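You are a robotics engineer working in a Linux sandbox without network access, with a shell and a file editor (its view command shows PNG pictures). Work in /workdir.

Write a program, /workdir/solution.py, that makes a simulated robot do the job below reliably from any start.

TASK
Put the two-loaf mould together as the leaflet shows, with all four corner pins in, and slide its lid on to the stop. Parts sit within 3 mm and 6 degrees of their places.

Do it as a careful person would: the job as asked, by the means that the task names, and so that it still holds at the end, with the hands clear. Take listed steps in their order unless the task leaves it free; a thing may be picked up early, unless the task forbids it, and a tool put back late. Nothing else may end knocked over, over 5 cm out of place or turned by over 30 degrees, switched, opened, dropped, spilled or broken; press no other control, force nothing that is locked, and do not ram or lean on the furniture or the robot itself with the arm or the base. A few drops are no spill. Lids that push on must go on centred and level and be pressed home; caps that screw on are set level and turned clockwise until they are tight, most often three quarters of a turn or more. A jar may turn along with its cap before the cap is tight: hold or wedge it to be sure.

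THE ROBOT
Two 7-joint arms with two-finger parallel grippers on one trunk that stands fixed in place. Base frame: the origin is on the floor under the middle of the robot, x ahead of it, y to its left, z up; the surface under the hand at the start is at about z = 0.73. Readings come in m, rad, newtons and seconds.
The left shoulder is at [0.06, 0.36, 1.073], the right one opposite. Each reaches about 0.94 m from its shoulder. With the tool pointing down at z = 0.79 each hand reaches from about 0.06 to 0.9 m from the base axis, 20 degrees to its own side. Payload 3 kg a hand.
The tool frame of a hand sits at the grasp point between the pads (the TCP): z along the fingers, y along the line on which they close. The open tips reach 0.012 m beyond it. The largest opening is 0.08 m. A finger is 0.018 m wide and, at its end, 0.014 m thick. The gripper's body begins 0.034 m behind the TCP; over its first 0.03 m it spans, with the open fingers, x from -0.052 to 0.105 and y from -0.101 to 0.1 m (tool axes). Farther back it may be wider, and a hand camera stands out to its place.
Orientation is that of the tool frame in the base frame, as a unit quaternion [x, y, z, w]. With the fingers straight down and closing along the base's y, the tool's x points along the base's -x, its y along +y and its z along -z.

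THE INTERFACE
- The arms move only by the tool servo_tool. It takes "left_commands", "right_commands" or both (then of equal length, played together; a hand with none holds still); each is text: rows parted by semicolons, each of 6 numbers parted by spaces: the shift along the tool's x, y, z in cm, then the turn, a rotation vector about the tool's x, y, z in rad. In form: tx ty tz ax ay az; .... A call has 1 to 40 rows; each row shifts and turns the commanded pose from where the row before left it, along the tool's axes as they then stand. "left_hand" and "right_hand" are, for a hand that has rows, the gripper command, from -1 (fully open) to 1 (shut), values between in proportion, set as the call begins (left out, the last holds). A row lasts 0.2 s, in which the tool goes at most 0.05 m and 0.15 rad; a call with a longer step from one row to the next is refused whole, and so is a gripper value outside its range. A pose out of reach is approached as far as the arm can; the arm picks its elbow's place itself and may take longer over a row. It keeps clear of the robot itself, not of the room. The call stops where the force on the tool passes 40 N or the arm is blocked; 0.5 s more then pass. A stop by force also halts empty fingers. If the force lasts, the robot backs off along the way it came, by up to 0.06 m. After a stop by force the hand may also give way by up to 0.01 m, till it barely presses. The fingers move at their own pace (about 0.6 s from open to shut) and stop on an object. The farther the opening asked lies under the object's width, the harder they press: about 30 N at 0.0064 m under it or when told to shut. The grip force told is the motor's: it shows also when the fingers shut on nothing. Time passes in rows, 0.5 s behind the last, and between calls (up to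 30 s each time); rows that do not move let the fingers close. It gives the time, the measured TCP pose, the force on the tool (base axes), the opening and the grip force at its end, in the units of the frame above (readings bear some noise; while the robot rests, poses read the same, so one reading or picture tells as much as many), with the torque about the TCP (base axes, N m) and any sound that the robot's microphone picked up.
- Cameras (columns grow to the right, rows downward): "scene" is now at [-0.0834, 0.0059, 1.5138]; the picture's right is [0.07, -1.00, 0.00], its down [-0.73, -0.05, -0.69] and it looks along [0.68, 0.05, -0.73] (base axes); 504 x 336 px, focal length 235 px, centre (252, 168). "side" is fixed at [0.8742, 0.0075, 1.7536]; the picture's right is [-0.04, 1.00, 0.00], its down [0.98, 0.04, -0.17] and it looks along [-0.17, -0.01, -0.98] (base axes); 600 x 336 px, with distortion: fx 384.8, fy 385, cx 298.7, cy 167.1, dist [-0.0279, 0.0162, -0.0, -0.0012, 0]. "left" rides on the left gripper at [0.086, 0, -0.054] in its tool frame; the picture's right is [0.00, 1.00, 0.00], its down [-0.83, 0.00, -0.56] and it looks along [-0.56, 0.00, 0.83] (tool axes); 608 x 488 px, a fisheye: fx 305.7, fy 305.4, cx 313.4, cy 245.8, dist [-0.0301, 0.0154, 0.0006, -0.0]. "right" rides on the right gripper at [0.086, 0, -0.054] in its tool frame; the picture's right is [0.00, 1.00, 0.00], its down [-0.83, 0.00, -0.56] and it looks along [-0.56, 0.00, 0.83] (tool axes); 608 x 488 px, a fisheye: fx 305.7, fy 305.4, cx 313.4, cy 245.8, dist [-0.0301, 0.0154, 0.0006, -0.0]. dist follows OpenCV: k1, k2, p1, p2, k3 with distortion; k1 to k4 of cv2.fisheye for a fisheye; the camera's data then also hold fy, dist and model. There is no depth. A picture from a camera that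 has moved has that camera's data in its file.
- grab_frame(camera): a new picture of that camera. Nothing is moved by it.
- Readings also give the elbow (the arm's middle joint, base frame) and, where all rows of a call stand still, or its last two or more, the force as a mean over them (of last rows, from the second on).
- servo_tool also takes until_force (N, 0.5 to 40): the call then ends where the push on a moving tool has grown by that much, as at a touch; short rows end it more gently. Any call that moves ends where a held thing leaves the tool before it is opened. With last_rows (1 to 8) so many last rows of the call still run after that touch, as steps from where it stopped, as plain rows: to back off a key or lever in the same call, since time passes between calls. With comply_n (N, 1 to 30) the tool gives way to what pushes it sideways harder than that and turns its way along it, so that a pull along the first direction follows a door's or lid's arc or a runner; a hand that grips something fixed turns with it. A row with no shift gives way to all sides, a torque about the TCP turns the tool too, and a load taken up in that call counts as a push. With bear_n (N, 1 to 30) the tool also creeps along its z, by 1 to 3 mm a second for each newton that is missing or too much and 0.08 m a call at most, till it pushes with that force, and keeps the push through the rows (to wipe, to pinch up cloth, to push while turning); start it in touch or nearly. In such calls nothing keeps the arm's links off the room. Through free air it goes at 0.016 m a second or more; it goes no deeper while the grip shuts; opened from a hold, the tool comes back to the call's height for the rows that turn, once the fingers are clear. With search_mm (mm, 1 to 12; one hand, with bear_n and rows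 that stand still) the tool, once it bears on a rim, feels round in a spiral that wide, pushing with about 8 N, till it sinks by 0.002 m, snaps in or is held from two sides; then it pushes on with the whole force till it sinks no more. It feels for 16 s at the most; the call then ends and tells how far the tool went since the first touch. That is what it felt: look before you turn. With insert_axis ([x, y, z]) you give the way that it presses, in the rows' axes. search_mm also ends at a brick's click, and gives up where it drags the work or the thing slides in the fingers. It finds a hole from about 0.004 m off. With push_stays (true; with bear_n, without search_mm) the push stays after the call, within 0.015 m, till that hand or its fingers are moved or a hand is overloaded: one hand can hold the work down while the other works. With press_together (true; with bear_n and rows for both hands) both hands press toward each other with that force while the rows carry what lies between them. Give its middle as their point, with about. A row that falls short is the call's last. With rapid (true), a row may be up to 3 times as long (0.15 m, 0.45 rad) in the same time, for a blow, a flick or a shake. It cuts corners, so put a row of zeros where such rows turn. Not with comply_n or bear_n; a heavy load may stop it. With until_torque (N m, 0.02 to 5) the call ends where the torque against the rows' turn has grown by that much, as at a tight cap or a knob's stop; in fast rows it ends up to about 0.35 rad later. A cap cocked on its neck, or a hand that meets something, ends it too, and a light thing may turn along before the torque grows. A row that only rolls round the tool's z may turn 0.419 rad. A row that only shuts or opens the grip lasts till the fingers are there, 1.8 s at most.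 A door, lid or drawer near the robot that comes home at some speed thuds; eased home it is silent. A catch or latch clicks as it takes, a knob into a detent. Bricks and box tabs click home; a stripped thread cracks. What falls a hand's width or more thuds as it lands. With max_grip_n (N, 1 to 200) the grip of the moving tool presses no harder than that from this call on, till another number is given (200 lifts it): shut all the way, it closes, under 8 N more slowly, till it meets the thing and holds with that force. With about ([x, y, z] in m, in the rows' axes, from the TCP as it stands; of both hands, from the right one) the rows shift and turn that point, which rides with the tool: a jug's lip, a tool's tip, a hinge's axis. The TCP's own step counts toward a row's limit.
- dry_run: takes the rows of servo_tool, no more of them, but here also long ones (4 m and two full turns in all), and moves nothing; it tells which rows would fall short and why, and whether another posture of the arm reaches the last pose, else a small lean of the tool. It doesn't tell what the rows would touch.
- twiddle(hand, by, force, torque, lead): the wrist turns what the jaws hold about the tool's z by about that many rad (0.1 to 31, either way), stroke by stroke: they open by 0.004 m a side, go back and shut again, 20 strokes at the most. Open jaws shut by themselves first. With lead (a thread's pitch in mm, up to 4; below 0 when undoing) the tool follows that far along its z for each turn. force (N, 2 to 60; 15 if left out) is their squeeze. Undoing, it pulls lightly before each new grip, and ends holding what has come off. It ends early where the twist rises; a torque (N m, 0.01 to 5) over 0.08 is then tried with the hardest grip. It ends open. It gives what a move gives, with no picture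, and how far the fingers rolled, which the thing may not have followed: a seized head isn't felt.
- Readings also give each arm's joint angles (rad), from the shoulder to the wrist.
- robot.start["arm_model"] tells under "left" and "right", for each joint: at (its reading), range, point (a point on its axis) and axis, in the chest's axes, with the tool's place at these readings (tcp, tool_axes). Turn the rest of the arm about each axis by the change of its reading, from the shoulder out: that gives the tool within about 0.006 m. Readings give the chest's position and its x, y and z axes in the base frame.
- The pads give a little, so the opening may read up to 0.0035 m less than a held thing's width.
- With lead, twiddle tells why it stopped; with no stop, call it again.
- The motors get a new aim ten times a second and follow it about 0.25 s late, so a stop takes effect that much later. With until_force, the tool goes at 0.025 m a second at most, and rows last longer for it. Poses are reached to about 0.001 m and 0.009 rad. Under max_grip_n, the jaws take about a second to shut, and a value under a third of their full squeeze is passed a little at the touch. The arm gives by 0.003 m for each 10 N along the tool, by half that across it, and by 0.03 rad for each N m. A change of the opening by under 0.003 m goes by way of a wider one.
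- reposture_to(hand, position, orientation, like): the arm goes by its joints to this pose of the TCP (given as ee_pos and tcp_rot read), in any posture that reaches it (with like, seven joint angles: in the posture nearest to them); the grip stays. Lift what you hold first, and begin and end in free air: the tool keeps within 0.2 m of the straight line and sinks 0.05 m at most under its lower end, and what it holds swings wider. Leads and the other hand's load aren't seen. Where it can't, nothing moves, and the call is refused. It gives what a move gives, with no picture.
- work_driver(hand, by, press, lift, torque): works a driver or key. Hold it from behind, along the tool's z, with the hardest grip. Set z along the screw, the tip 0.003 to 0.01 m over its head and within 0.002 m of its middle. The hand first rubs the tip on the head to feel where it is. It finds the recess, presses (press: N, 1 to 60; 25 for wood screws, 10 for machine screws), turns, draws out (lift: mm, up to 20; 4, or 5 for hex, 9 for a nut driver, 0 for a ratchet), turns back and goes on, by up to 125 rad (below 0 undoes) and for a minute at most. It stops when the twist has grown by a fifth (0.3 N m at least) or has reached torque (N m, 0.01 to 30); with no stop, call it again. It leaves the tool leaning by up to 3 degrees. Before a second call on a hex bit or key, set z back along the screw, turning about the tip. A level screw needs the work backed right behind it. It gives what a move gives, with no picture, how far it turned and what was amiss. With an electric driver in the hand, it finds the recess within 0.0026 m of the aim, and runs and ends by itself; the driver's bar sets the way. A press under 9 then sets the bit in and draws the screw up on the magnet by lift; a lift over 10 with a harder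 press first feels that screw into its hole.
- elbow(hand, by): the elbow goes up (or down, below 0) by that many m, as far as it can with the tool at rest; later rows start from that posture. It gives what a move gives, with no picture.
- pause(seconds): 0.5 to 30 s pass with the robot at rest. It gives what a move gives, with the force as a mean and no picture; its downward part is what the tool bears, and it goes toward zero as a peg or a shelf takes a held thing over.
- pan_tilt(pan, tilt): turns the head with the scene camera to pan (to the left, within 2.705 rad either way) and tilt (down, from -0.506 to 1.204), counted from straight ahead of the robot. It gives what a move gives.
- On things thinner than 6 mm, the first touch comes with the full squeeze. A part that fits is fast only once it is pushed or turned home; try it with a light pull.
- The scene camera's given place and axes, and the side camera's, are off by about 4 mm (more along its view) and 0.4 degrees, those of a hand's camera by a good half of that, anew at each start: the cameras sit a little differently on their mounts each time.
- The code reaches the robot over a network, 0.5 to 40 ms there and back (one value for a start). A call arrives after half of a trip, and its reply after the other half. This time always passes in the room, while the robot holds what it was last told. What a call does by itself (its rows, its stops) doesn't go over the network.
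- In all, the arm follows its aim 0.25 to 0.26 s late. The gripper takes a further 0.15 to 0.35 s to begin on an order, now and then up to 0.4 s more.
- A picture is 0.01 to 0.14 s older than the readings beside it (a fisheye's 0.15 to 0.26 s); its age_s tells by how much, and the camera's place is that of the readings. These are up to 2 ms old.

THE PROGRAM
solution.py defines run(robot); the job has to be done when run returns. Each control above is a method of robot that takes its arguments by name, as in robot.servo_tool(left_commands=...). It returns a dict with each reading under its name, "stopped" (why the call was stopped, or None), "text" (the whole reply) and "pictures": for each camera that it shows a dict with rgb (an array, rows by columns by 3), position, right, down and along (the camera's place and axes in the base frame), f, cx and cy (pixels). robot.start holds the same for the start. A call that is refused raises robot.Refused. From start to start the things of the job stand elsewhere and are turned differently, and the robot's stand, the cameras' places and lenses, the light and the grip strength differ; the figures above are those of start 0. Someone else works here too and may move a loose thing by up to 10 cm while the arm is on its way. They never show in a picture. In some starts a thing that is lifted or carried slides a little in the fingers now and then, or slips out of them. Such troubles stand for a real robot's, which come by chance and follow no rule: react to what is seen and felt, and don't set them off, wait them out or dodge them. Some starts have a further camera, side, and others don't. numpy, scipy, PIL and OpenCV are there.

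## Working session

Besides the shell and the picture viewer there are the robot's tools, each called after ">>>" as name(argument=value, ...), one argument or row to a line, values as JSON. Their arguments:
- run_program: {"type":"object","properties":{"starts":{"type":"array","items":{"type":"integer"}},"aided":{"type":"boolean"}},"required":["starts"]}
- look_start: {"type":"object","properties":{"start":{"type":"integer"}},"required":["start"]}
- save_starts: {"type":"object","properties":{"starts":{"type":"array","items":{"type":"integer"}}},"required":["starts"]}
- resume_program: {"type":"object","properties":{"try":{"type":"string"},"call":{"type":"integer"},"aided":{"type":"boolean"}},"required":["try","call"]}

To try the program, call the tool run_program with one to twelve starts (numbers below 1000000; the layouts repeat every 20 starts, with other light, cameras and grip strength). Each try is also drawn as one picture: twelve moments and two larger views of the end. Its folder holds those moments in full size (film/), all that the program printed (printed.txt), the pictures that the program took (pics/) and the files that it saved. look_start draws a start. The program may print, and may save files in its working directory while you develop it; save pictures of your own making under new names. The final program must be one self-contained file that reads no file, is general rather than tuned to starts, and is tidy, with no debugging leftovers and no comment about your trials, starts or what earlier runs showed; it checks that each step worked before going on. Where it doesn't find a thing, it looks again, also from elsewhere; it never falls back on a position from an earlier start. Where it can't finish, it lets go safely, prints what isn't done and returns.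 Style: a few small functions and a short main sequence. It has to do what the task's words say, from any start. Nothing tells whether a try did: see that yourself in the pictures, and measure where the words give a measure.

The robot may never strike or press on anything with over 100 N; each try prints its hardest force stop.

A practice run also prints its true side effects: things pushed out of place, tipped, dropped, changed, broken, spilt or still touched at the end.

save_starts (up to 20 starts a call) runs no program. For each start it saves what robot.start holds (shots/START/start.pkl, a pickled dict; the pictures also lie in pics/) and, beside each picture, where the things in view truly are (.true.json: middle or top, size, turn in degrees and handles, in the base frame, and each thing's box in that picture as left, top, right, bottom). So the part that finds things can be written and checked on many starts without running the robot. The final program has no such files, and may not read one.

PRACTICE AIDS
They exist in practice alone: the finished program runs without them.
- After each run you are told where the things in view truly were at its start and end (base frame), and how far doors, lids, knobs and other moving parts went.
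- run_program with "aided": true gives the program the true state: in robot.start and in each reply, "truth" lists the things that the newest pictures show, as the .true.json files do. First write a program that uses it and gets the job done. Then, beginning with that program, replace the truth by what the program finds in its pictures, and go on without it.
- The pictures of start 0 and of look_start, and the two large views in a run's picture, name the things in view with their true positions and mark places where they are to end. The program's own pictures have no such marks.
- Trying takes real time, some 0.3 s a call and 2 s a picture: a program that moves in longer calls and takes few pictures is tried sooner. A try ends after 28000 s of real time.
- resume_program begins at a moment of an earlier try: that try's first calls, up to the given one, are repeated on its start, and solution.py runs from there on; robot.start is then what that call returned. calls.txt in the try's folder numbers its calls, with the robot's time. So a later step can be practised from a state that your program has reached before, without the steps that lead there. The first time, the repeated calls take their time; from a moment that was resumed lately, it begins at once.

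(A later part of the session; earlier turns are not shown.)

View /workdir/v/sides0.png

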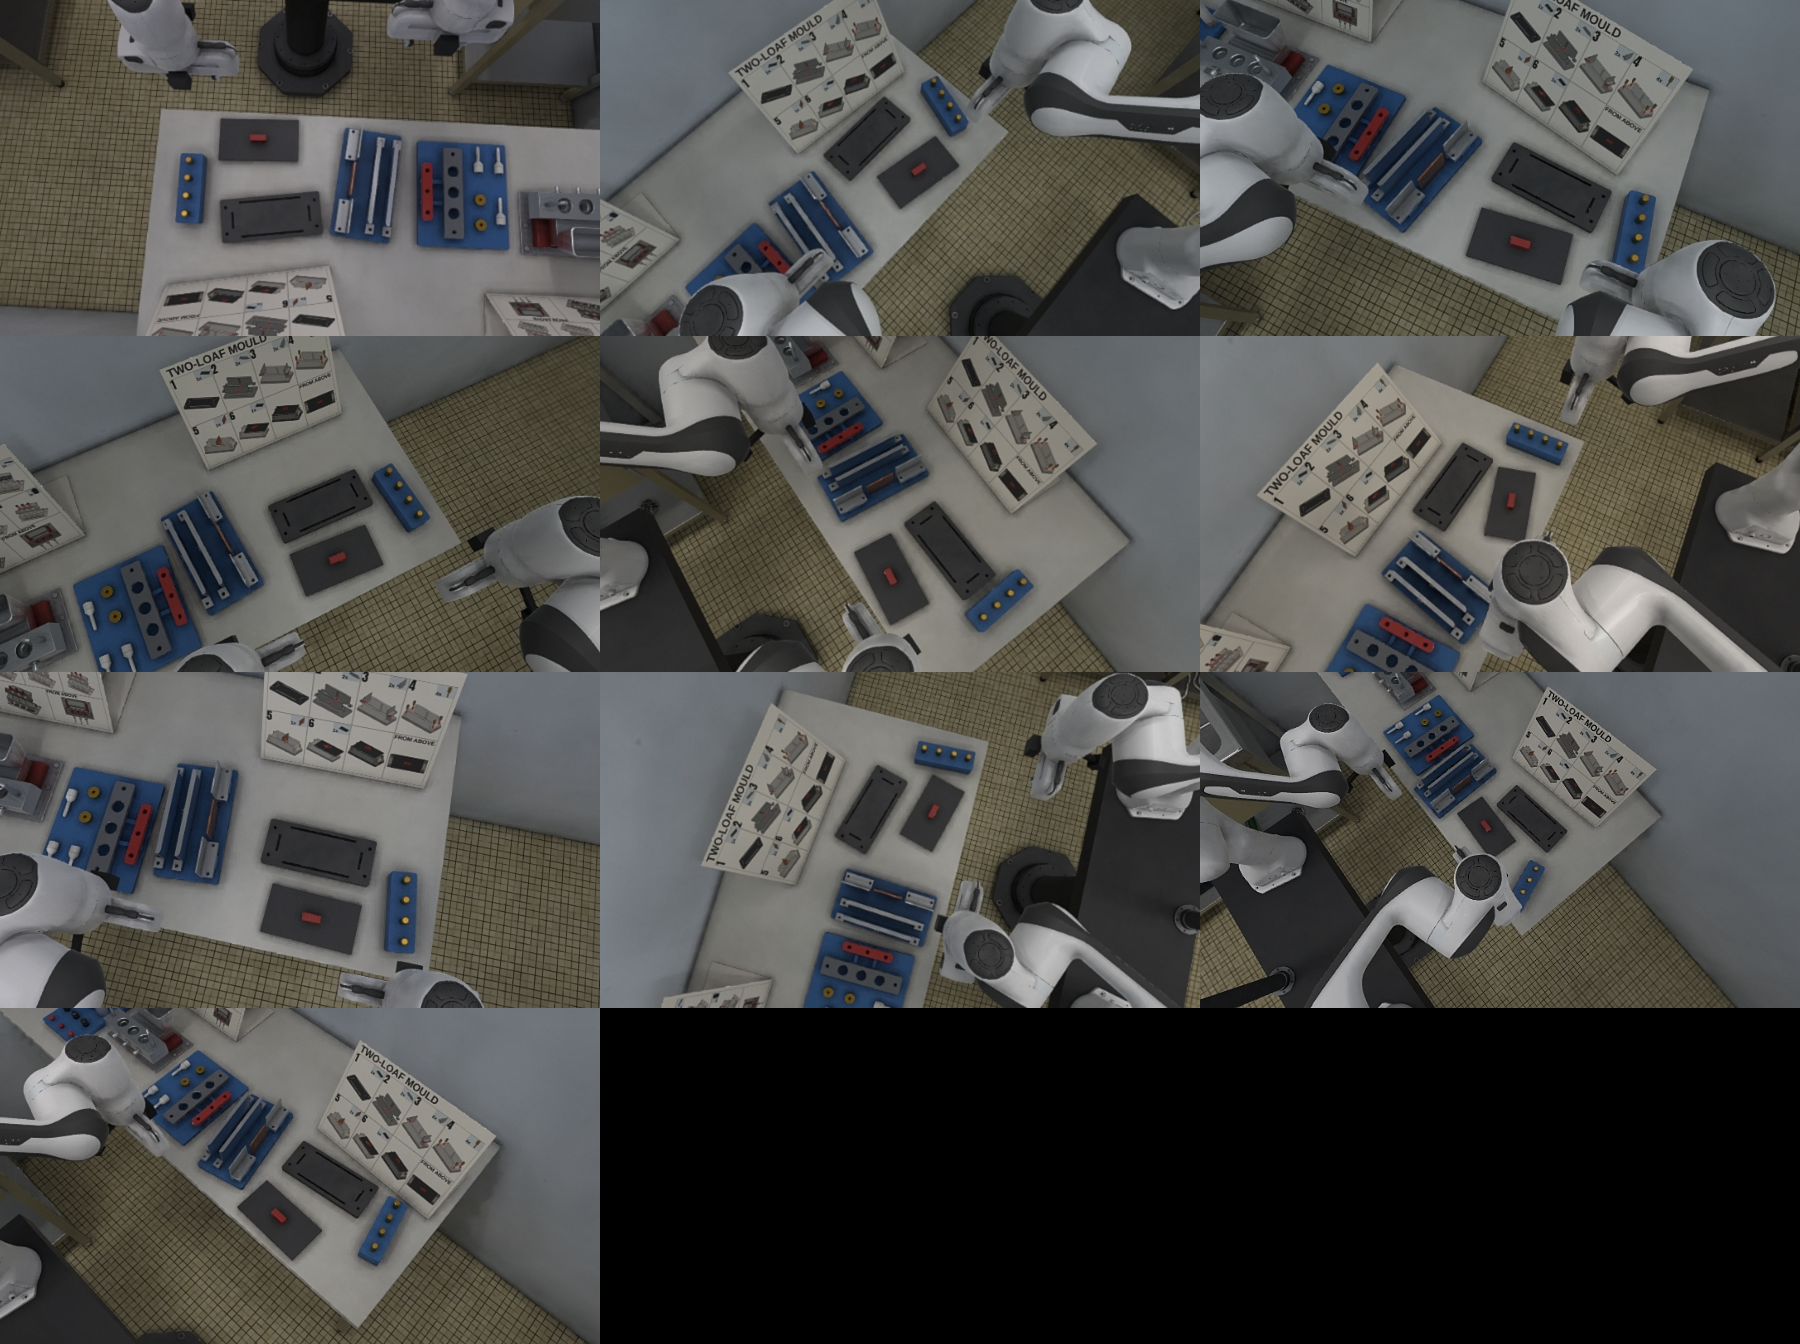

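View /workdir/v/s0_right.png

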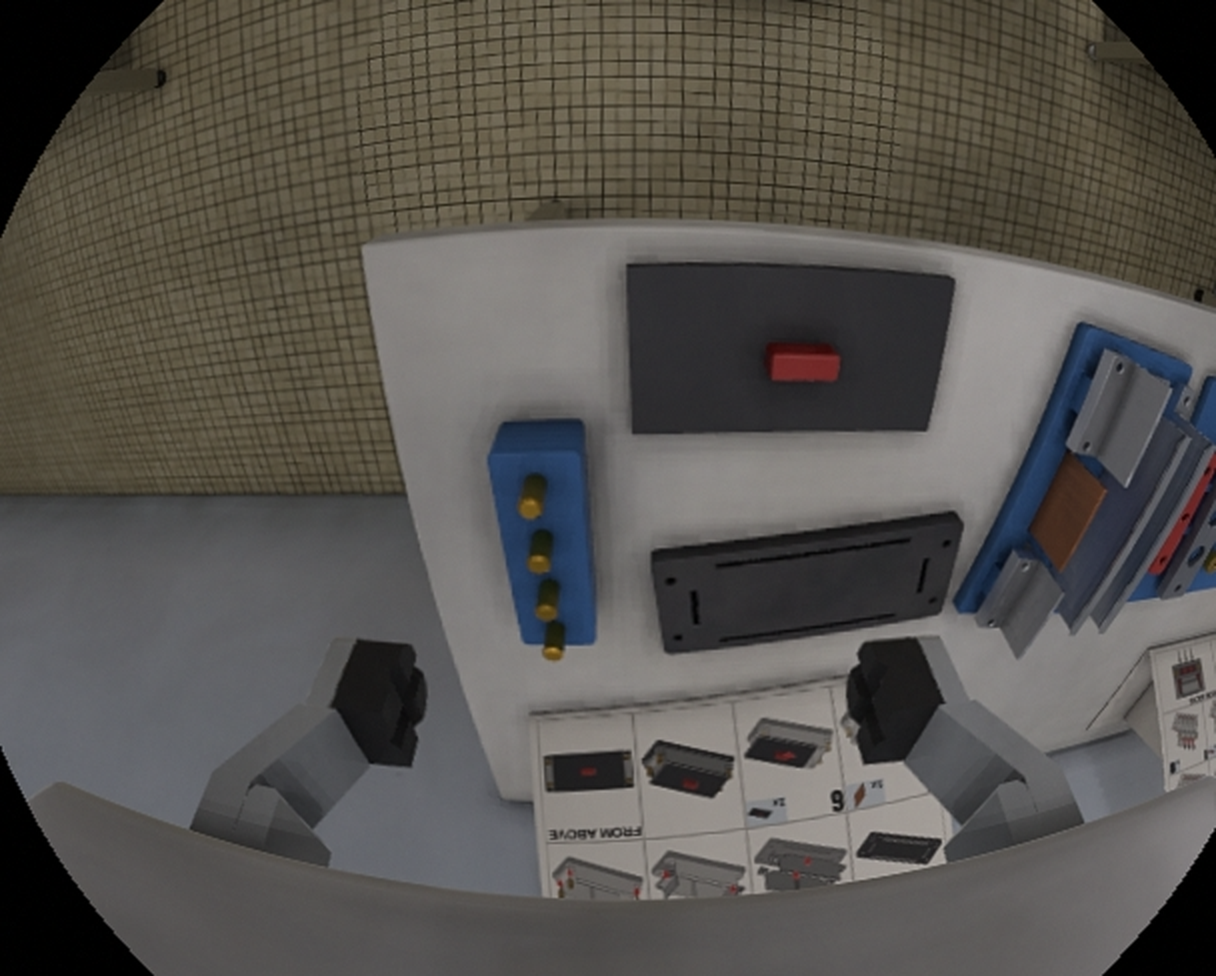

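```bash
cd /workdir; cat > lib0.py <<'E'
import numpy as np, pickle
from scipy.spatial.transform import Rotation as Rot
def pose(r,h): return np.array(r[h+'_ee_pos']), Rot.from_quat(r[h+'_tcp_rot']).as_matrix()
DOWN=np.diag([-1.,1,-1])
def orient(yaw=0,lean=0,roll=0):
    return Rot.from_euler('ZYX',[yaw,-lean,roll],degrees=True).as_matrix()@DOWN
def rows(p0,R0,p1,R1,step=0.04,ang=0.13):
    rv=Rot.from_matrix(R0.T@R1).as_rotvec()
    n=int(max(1,np.ceil(np.linalg.norm(p1-p0)/step),np.ceil(np.linalg.norm(rv)/ang)))
    out=[];R=R0
    for i in range(n):
        d=R.T@(p1-p0)/n*100
        out.append(' '.join(f'{v:.5f}' for v in [*d,*(rv/n)]))
        R=R@Rot.from_rotvec(rv/n).as_matrix()
    return out
class B:
    def __init__(s,robot): s.robot=robot; s.r=robot.start; s.shots=[]
    def go(s,h,p,R,grip=None,step=0.04,**k):
        p0,R0=pose(s.r,h)
        a={h+'_commands':';'.join(rows(p0,R0,np.array(p,float),R,step))}
        if grip is not None:a[h+'_hand']=grip
        s.r=s.robot.servo_tool(**a,**k)
        p1,R1=pose(s.r,h)
        print(h,np.round(p,4),'err',np.round((p1-p)*1000,1),np.round(np.degrees(Rot.from_matrix(R1@R.T).as_rotvec()),2),s.r['stopped'],s.r[h+'_joint angles'],list(s.r['pictures']))
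        return s.r
    def shot(s,c):
        r=s.robot.grab_frame(camera=c); s.shots.append(r); return r
    def save(s): pickle.dump(s.shots,open('shots.pkl','wb'))
E
cat lib0.py > solution.py; cat >> solution.py <<'E'
def run(robot):
    b=B(robot)
    r=b.go('right',[0.75,-0.15,1.0],orient(0,20),-1); print(r['text'])
    r=b.shot('right'); print(r['text'], r.keys())
    b.go('right',[0.88,-0.13,0.95],orient(0,30)); b.shot('right')
    b.go('right',[0.90,-0.20,0.92],orient(0,35)); b.shot('right')
    b.go('right',[0.89,-0.06,0.92],orient(0,35)); b.shot('right')
    b.go('right',[0.80,-0.08,0.85],orient(0,0)); b.shot('right')
    b.go('right',[0.80,-0.08,0.88],orient(0,-15)); b.shot('right')
    b.go('right',[0.6,-0.25,1.0],orient(0,0))
    b.go('left',[0.62,0.18,0.88],orient(0,0)); b.shot('left')
    b.go('left',[0.72,0.18,0.88],orient(0,0)); b.shot('left')
    b.go('left',[0.72,0.12,0.88],orient(70,0)); b.shot('left')
    b.go('left',[0.65,0.12,0.86],orient(60,20)); b.shot('left')
    b.go('left',[0.72,0.2,0.92],orient(0,0))
    b.go('left',[0.72,0.26,0.88],orient(-80,0)); b.shot('left')
    b.go('left',[0.72,0.30,0.86],orient(-80,20)); b.shot('left')
    b.save()
E
```

```text
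(no output)
```

>>> run_program(
  starts=[0],
  aided=true,
)

```text
start 0: the program ran to its end; ended at 26 s after 26 calls; force stops 0; side effects: none; picture: runs/002_start0/film.png
truly, at the start (base frame, m): black mould base middle [0.834, -0.066, 0.738], turned -82.0 degrees; black sliding lid middle [0.628, -0.111, 0.747], turned -88.0 degrees; long mould side middle [0.738, 0.199, 0.776], turned -6.0 degrees; short mould end middle [0.637, 0.14, 0.775], turned -6.0 degrees; long mould side middle [0.743, 0.243, 0.776], turned -6.0 degrees; short mould end middle [0.824, 0.119, 0.775], turned -6.0 degrees; copper divider middle [0.731, 0.138, 0.769], turned -6.0 degrees; brass corner pin middle [0.703, -0.278, 0.771], turned -89.0 degrees; brass corner pin middle [0.748, -0.277, 0.771], turned -89.0 degrees; brass corner pin middle [0.793, -0.276, 0.771], turned -89.0 degrees; brass corner pin middle [0.838, -0.275, 0.771], turned -89.0 degrees; pin holder middle [0.771, -0.277, 0.752], turned 1.0 degrees; red press bar middle [0.75, 0.338, 0.76], turned 0.0 degrees; slotted holder middle [0.736, 0.182, 0.745], turned -6.0 degrees; white nozzle middle [0.657, 0.48, 0.75], turned -90.0 degrees; grey clamp plate middle [0.75, 0.406, 0.76], turned 0.0 degrees
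truly, at the end (base frame, m): black mould base middle [0.834, -0.066, 0.738], turned -82.0 degrees; black sliding lid middle [0.628, -0.111, 0.747], turned -88.0 degrees; long mould side middle [0.738, 0.199, 0.776], turned -6.0 degrees; short mould end middle [0.637, 0.14, 0.775], turned -6.0 degrees; long mould side middle [0.743, 0.243, 0.776], turned -6.0 degrees; short mould end middle [0.824, 0.119, 0.775], turned -6.0 degrees; copper divider middle [0.731, 0.138, 0.769], turned -6.0 degrees; brass corner pin middle [0.703, -0.278, 0.771], turned -89.0 degrees; brass corner pin middle [0.748, -0.277, 0.771], turned -89.0 degrees; brass corner pin middle [0.793, -0.276, 0.771], turned -89.0 degrees; brass corner pin middle [0.838, -0.275, 0.771], turned -89.0 degrees; red press bar middle [0.75, 0.338, 0.76], turned 0.0 degrees; grey clamp plate middle [0.75, 0.406, 0.76], turned 0.0 degrees; slotted holder middle [0.736, 0.182, 0.745], turned -6.0 degrees; ribbed drying board middle [0.75, 0.44, 0.742], turned -90.0 degrees; brass thumb nut middle [0.765, 0.48, 0.75], turned -90.0 degrees
left_ee_pos: [0.4946, 0.2527, 1.064]
left_tcp_rot: [0.0, 1.0, 0.0, 0.0]
left_wrist_force: [-0.7, 0.6, -0.4]
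left_wrist_torque: [-0.02, 0.03, -0.02]
left_width: 0.0798
left_grasp_force: 0.1
left_joint angles: [0.12, -0.293, 0.117, 2.407, 0.04, 1.026, 0.211]
left_elbow: [0.0451, 0.3538, 1.4004]
right_ee_pos: [0.7502, -0.1502, 0.9993]
right_tcp_rot: [0.001, 0.985, 0.0, 0.17]
right_wrist_force: [-0.2, 0.8, -0.5]
right_wrist_torque: [0.0, 0.03, 0.0]
right_width: 0.0801
right_grasp_force: 0.1
right_joint angles: [0.265, 0.447, 0.047, 1.74, -0.204, 0.637, 0.452]
right_elbow: [0.2646, -0.3001, 1.3219]
right joints allow a turn about the tool's z of: [2.269, -4.538]
chest position: [-0.0, 0.0001, 1.0729]
chest axes: [[1.0, 0.0001, -0.0001], [-0.0001, 1.0, 0.0], [0.0001, 0.0, 1.0]]
head pan, tilt: [0.072, 0.813]
taken dict_keys(['stopped', 'text', 'taken', 'truth', 'pictures'])
right [ 0.88 -0.13  0.95] err [-0.6  0.7  1.5] [-0.22 -0.13 -0.06] None [0.297, 0.901, -0.014, 1.175, -0.255, 0.574, 0.471] []
right [ 0.9  -0.2   0.92] err [ 1.5 -0.2 -0.7] [ 0.4  -0.17 -0.12] None [0.199, 0.946, -0.017, 1.227, -0.257, 0.374, 0.405] []
right [ 0.89 -0.06  0.92] err [-1.4  0.3  0.3] [-0.14 -0.17  0.44] None [0.415, 1.079, -0.093, 0.969, -0.276, 0.541, 0.585] []
right [ 0.8  -0.08  0.85] err [-1.   0.5 -0.8] [ 0.    0.   -0.34] None [0.316, 1.103, 0.091, 0.902, -0.089, 1.138, 0.398] []
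right [ 0.8  -0.08  0.88] err [ -1.3  -0.8 -19.8] [-1.000e-02 -1.007e+01 -1.100e-01] None [0.321, 1.264, 0.101, 0.562, -0.068, 1.398, 0.372] []
right [ 0.6  -0.25  1.  ] err [1.4 0.2 0.8] [0.11 0.   0.11] None [0.11, 0.093, 0.093, 2.143, -0.009, 0.906, 0.204] []
left [0.62 0.18 0.88] err [-0.2  0.  -0.7] [ 0.11  0.23 -0.11] None [0.171, 0.393, 0.143, 2.075, -0.087, 0.682, 0.368] []
left [0.72 0.18 0.88] err [0.7 0.5 0.3] [ 0.    0.23 -0.11] None [0.162, 0.641, 0.12, 1.651, -0.094, 0.859, 0.319] []
left [0.72 0.12 0.88] err [ 0.1 -0.7  0.8] [-0.12 -0.23  0.05] None [0.428, 0.686, -0.094, 1.571, 0.077, 0.883, 1.531] []
left [0.65 0.12 0.86] err [ 0.2 -0.5 -0.1] [-0.3  -0.4   0.12] None [0.709, 0.564, -0.283, 1.897, -0.309, 0.696, 1.759] []
left [0.72 0.2  0.92] err [-0.6 -0.4 -0.3] [ 0.23  0.46 -0.11] None [0.168, 0.564, 0.084, 1.667, -0.058, 0.923, 0.271] []
left [0.72 0.26 0.88] err [-0.1  0.5  0.9] [ 0.12 -0.4  -0.02] None [-0.115, 0.606, 0.3, 1.742, -0.234, 0.822, -1.103] []
left [0.72 0.3  0.86] err [ 0.7  0.1 -0.4] [0.28 0.28 0.33] None [-0.422, 0.665, 0.501, 1.826, 0.065, 0.663, -1.463] []
```

```bash
cd /workdir; ls -R runs/002_start0 | head -80; cat runs/002_start0/calls.txt | head -30
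```

```text
runs/002_start0:
calls.txt
film
film.png
pics
printed.txt
shots.pkl
solution.py

runs/002_start0/film:
00_0s.png
01_0s.png
02_6s.png
03_6s.png
04_12s.png
05_12s.png
06_18s.png
07_18s.png
08_24s.png
09_24s.png
10_26s.png
11_26s.png

runs/002_start0/pics:
000_left.json
000_left.png
000_right.json
000_right.png
000_scene.json
000_scene.png
000_side.json
000_side.png
002_right.json
002_right.png
004_right.json
004_right.png
006_right.json
006_right.png
009_right.json
009_right.png
011_right.json
011_right.png
013_right.json
013_right.png
017_left.json
017_left.png
019_left.json
019_left.png
022_left.json
022_left.png
024_left.json
024_left.png
028_left.json
028_left.png
030_left.json
030_left.png
1 1.9 s servo_tool
2 1.9 s grab_frame
3 3.4 s servo_tool
4 3.4 s grab_frame
5 4.7 s servo_tool
6 4.8 s grab_frame
7 6.1 s servo_tool
8 6.1 s grab_frame
9 7.7 s servo_tool
10 7.7 s grab_frame
11 8.8 s servo_tool
12 8.8 s grab_frame
13 12.0 s servo_tool
14 13.8 s servo_tool
15 13.8 s grab_frame
16 14.9 s servo_tool
17 15.0 s grab_frame
18 17.6 s servo_tool
19 17.6 s grab_frame
20 19.1 s servo_tool
21 19.1 s grab_frame
22 21.5 s servo_tool
23 24.2 s servo_tool
24 24.2 s grab_frame
25 25.6 s servo_tool
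26 25.6 s grab_frame
```

```bash
cd /workdir; cat > mont.py <<'E'
import sys
from PIL import Image
def mont(files,out,cols=2,scale=1.5,rot=False,crop=None):
    ims=[Image.open(f).convert('RGB') if isinstance(f,str) else Image.fromarray(f) for f in files]
    if crop: ims=[i.crop(crop) for i in ims]
    if rot: ims=[i.rotate(180) for i in ims]
    ims=[i.resize((int(i.width*scale),int(i.height*scale)),Image.LANCZOS) for i in ims]
    w=max(i.width for i in ims);h=max(i.height for i in ims)
    W=Image.new('RGB',(w*cols,h*((len(ims)+cols-1)//cols)))
    for k,i in enumerate(ims): W.paste(i,((k%cols)*w,(k//cols)*h))
    W.save(out)
E
python3 -c "
from mont import *
p='runs/002_start0/pics/'
mont([p+f'{n:03d}_right.png' for n in (2,4,6,9)],'v/a.png',rot=True)
mont([p+f'{n:03d}_left.png' for n in (17,19,22,24)],'v/b.png',rot=True)
mont([p+'011_right.png',p+'013_right.png',p+'028_left.png',p+'030_left.png'],'v/c.png',rot=True)
"
```

```text
(no output)
```

View /workdir/v/a.png

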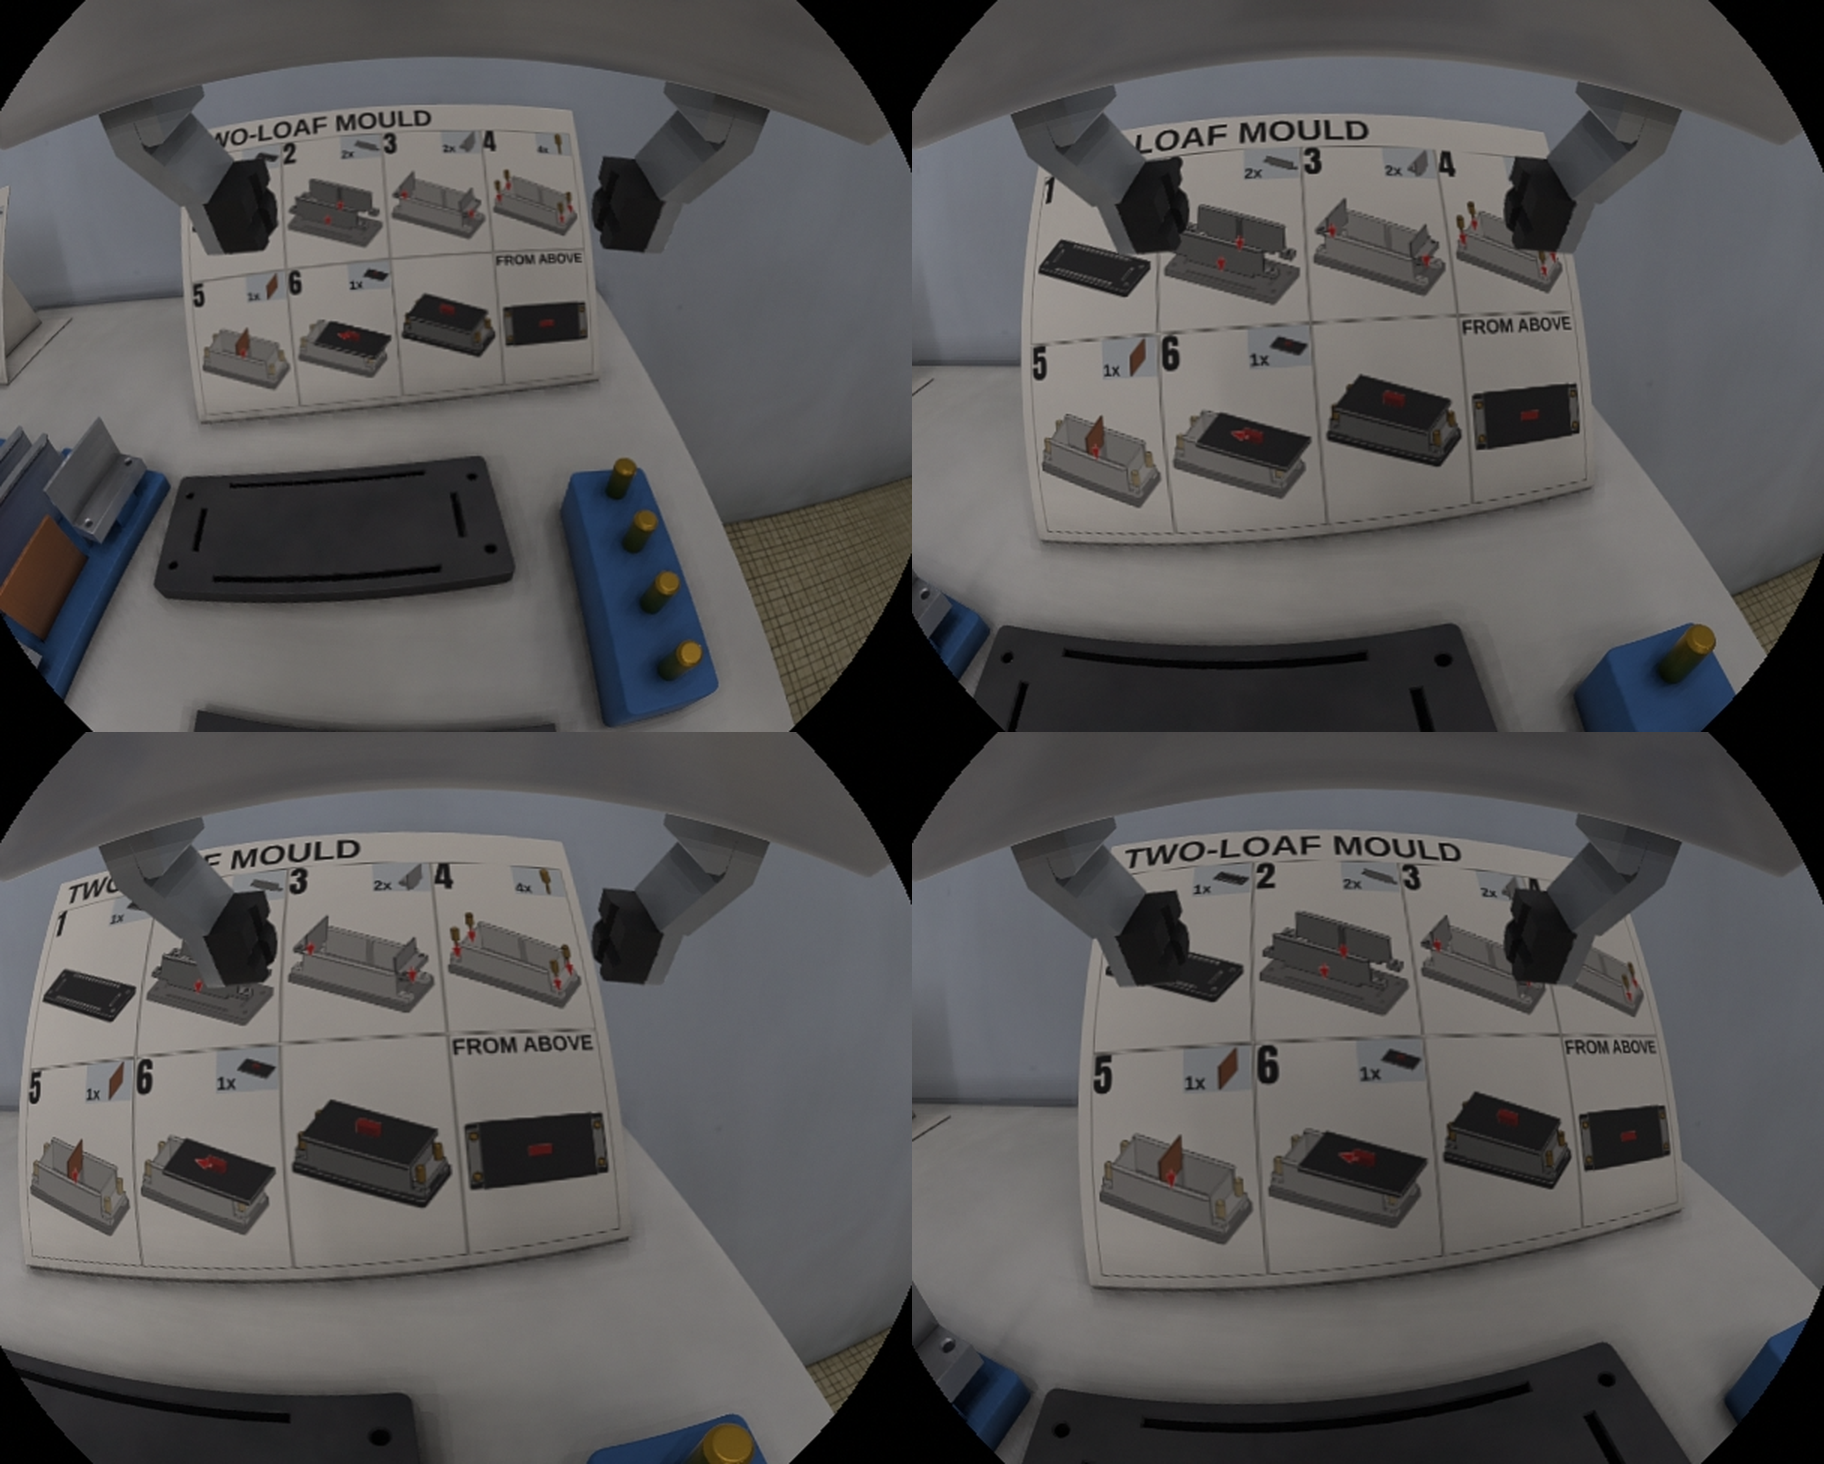

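View /workdir/v/b.png

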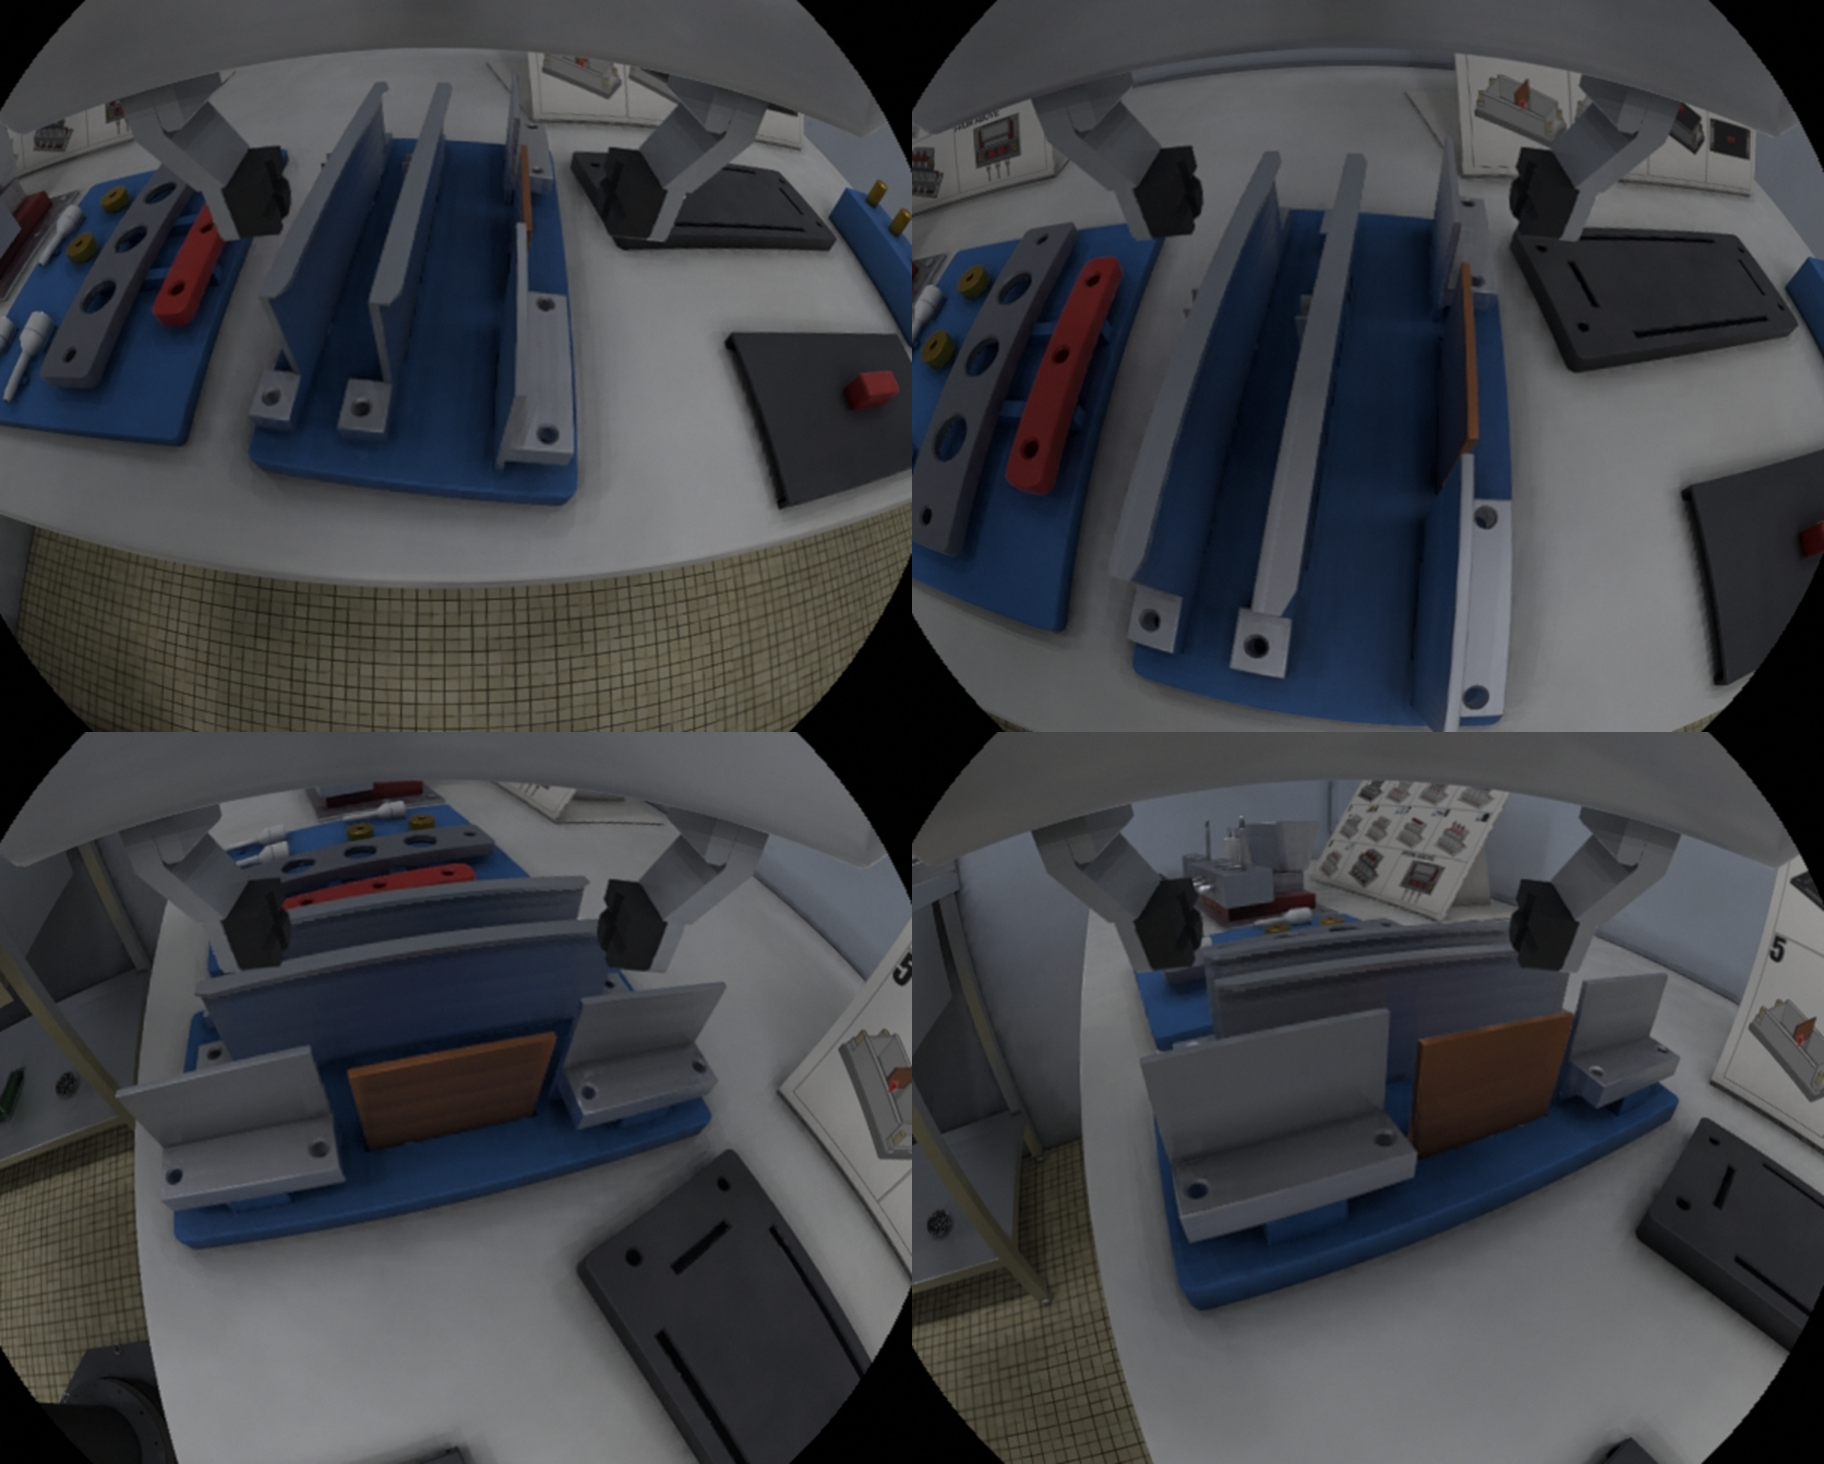

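View /workdir/v/c.png

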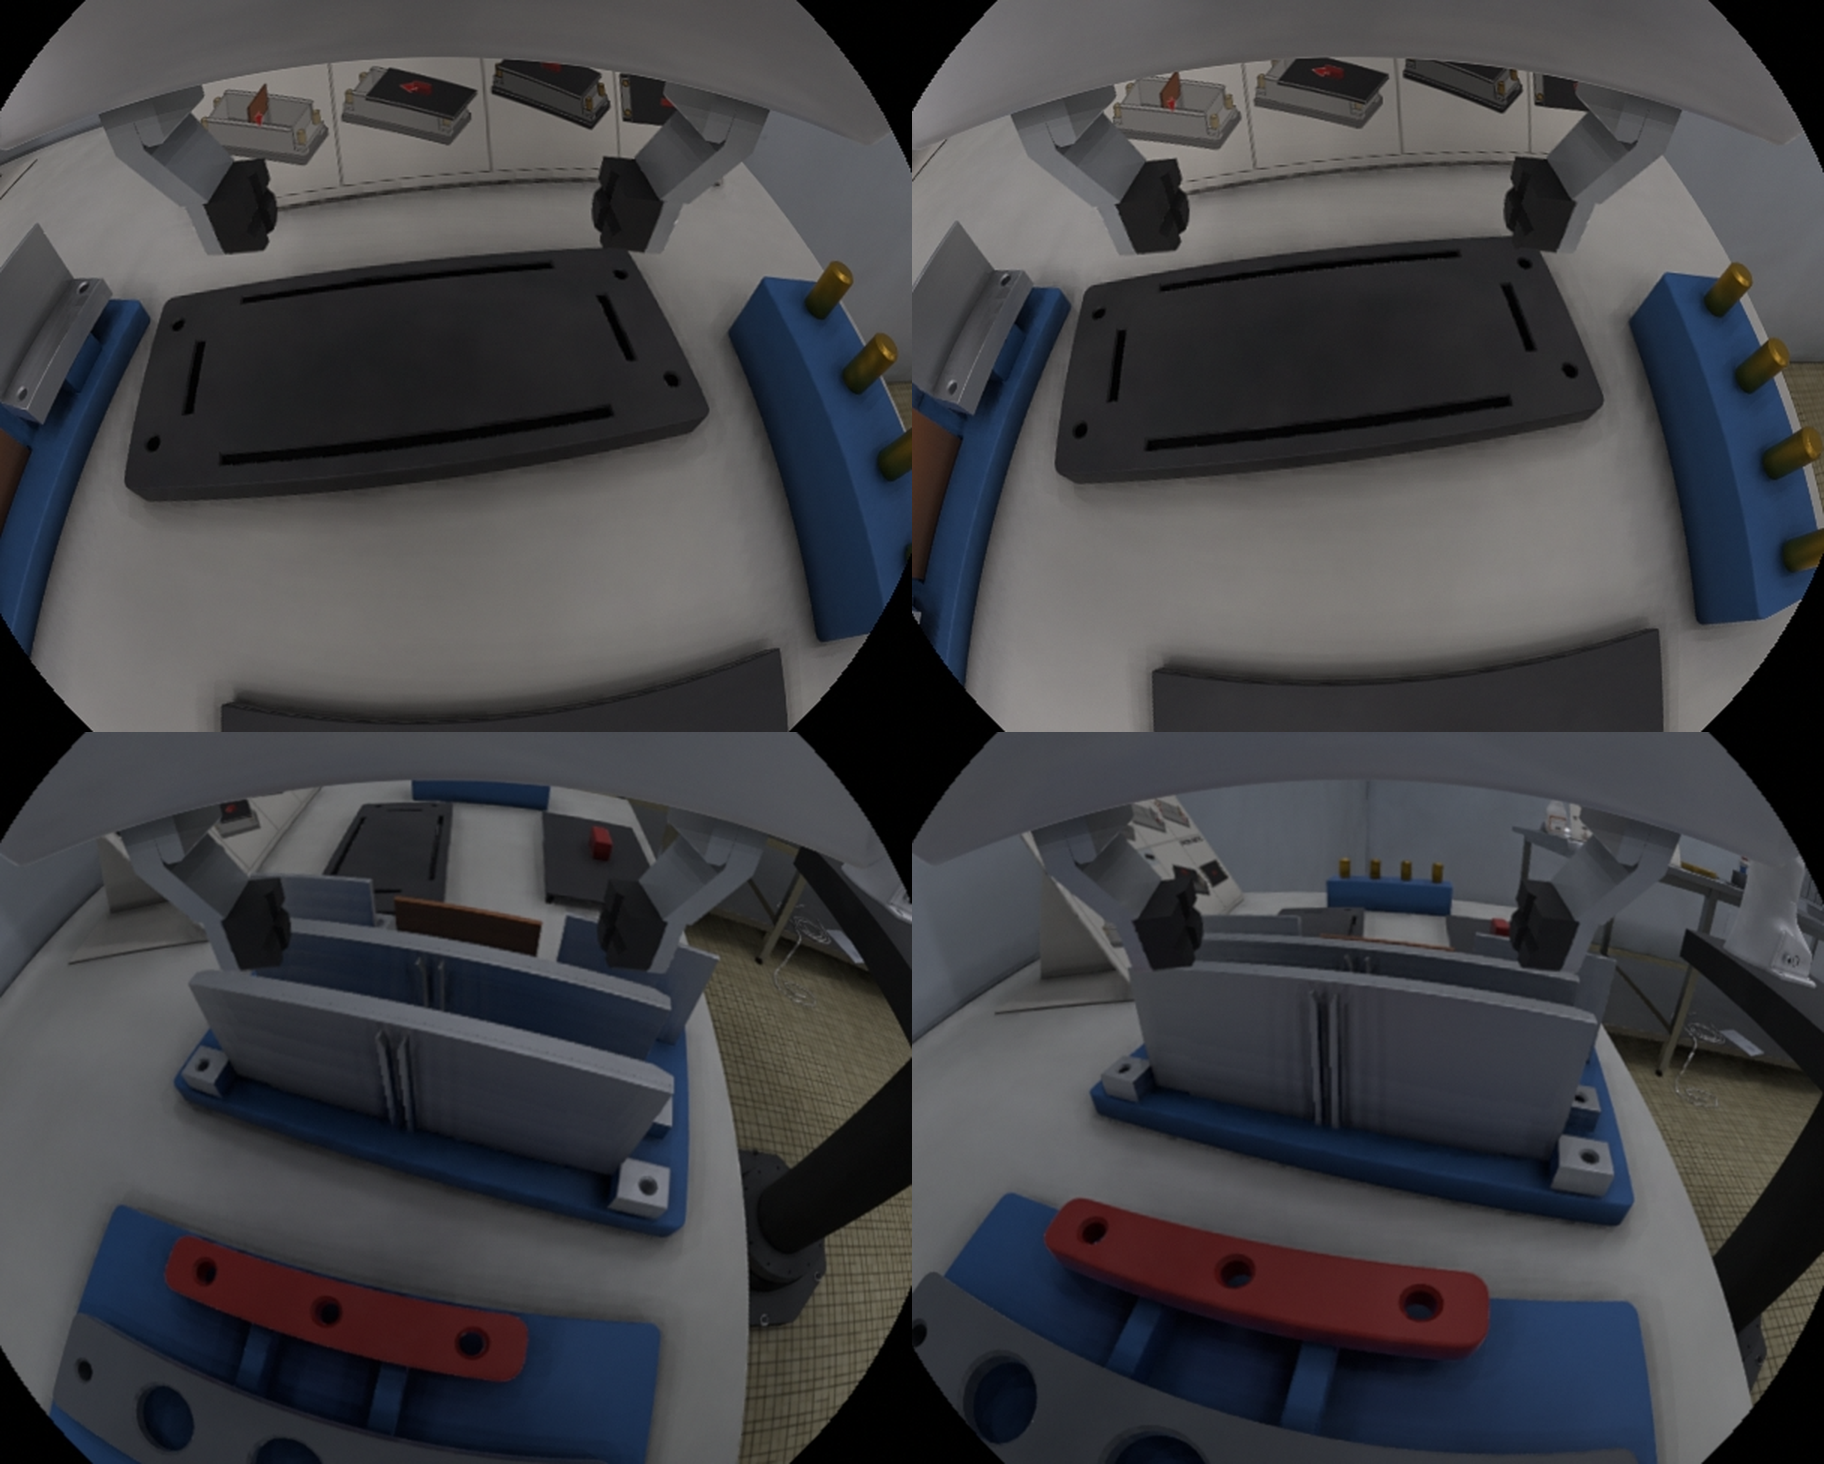

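```bash
cd /workdir; cat > vis0.py <<'E'
import numpy as np, cv2, json, pickle
from PIL import Image, ImageDraw
def load(path):
    d=json.load(open(path+'.json')); d['rgb']=np.array(Image.open(path+'.png').convert('RGB')); return d
def proj(c,P):
    A=np.array([c['right'],c['down'],c['along']]); q=(np.asarray(P)-np.array(c['position']))@A.T
    if c.get('model')=='fisheye':
        r=np.hypot(q[...,0],q[...,1])+1e-12; th=np.arctan2(r,q[...,2]); k=c['dist']
        d=th*(1+k[0]*th**2+k[1]*th**4+k[2]*th**6+k[3]*th**8)/r
        return np.stack([c['f']*d*q[...,0]+c['cx'],c['fy']*d*q[...,1]+c['cy']],-1)
    x=q[...,0]/q[...,2];y=q[...,1]/q[...,2]
    if 'dist' in c:
        k=c['dist'];r2=x*x+y*y;s=1+k[0]*r2+k[1]*r2*r2+k[4]*r2**3
        x,y=x*s+2*k[2]*x*y+k[3]*(r2+2*x*x),y*s+k[2]*(r2+2*y*y)+2*k[3]*x*y
    return np.stack([c['f']*x+c['cx'],c.get('fy',c['f'])*y+c['cy']],-1)
def ortho(c,o,u,v,ur,vr,s=4,gain=1.0,grid=10):
    """plane through o spanned by u (right), v (up); ranges in mm; s px per mm"""
    a=np.arange(ur[0],ur[1],1/s);b=np.arange(vr[1],vr[0],-1/s)
    P=np.array(o)+a[None,:,None]*np.array(u)/1000+b[:,None,None]*np.array(v)/1000
    m=proj(c,P).astype('f4')
    im=cv2.remap(c['rgb'],m[...,0],m[...,1],cv2.INTER_CUBIC)
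    im=np.clip(im.astype('f4')*gain,0,255).astype('u1')
    I=Image.fromarray(im);D=ImageDraw.Draw(I)
    if grid:
        for x in range(int(np.ceil(ur[0]/grid))*grid,int(ur[1]),grid):
            D.text(((x-ur[0])*s+1,0),str(x),fill=(255,255,0))
            for y in range(int(np.ceil(vr[0]/grid))*grid,int(vr[1]),grid):
                X,Y=(x-ur[0])*s,(vr[1]-y)*s
                D.line([X-2,Y,X+2,Y],fill=(0,255,0));D.line([X,Y-2,X,Y+2],fill=(0,255,0))
        for y in range(int(np.ceil(vr[0]/grid))*grid,int(vr[1]),grid): D.text((0,(vr[1]-y)*s-10),str(y),fill=(255,255,0))
    return np.array(I)
def ax(deg): a=np.radians(deg); return np.array([np.cos(a),np.sin(a),0]),np.array([-np.sin(a),np.cos(a),0])
E
python3 -c "
from vis0 import *
from mont import *
p='runs/002_start0/pics/'
u,v=ax(-82)
mont([ortho(load(p+n),[0.834,-0.066,0.746],u,v,(-145,145),(-70,70),5,2.5) for n in ('002_right','011_right')],'v/a.png',1,1)
"; python3 -c "
import pickle
s=pickle.load(open('/workdir/runs/002_start0/shots.pkl','rb'))
print(s[4]['truth'][:2]); print({k:v for k,v in s[4]['pictures']['right'].items() if k!='rgb'})"
```

```text
[{'name': 'black mould base', 'centre': [0.834, -0.066, 0.738], 'size': [0.262, 0.112, 0.016], 'yaw': -82.0, 'tilt': 0, 'foot_top_z': [0.73, 0.746]}, {'name': 'black sliding lid', 'centre': [0.628, -0.111, 0.747], 'size': [0.215, 0.115, 0.034], 'yaw': -88.0, 'tilt': 0, 'foot_top_z': [0.73, 0.764]}]
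{'position': array([ 0.7132, -0.0796,  0.9031]), 'right': array([ 4.5e-03,  1.0e+00, -5.0e-04]), 'down': array([ 0.8266, -0.0034,  0.5627]), 'along': array([ 0.5627, -0.003 , -0.8266]), 'f': 305.7, 'cx': 313.4, 'cy': 245.8, 'fy': 305.4, 'dist': array([-0.0301,  0.0154,  0.0006, -0.    ]), 'model': 'fisheye', 'age_s': 0.219}
```

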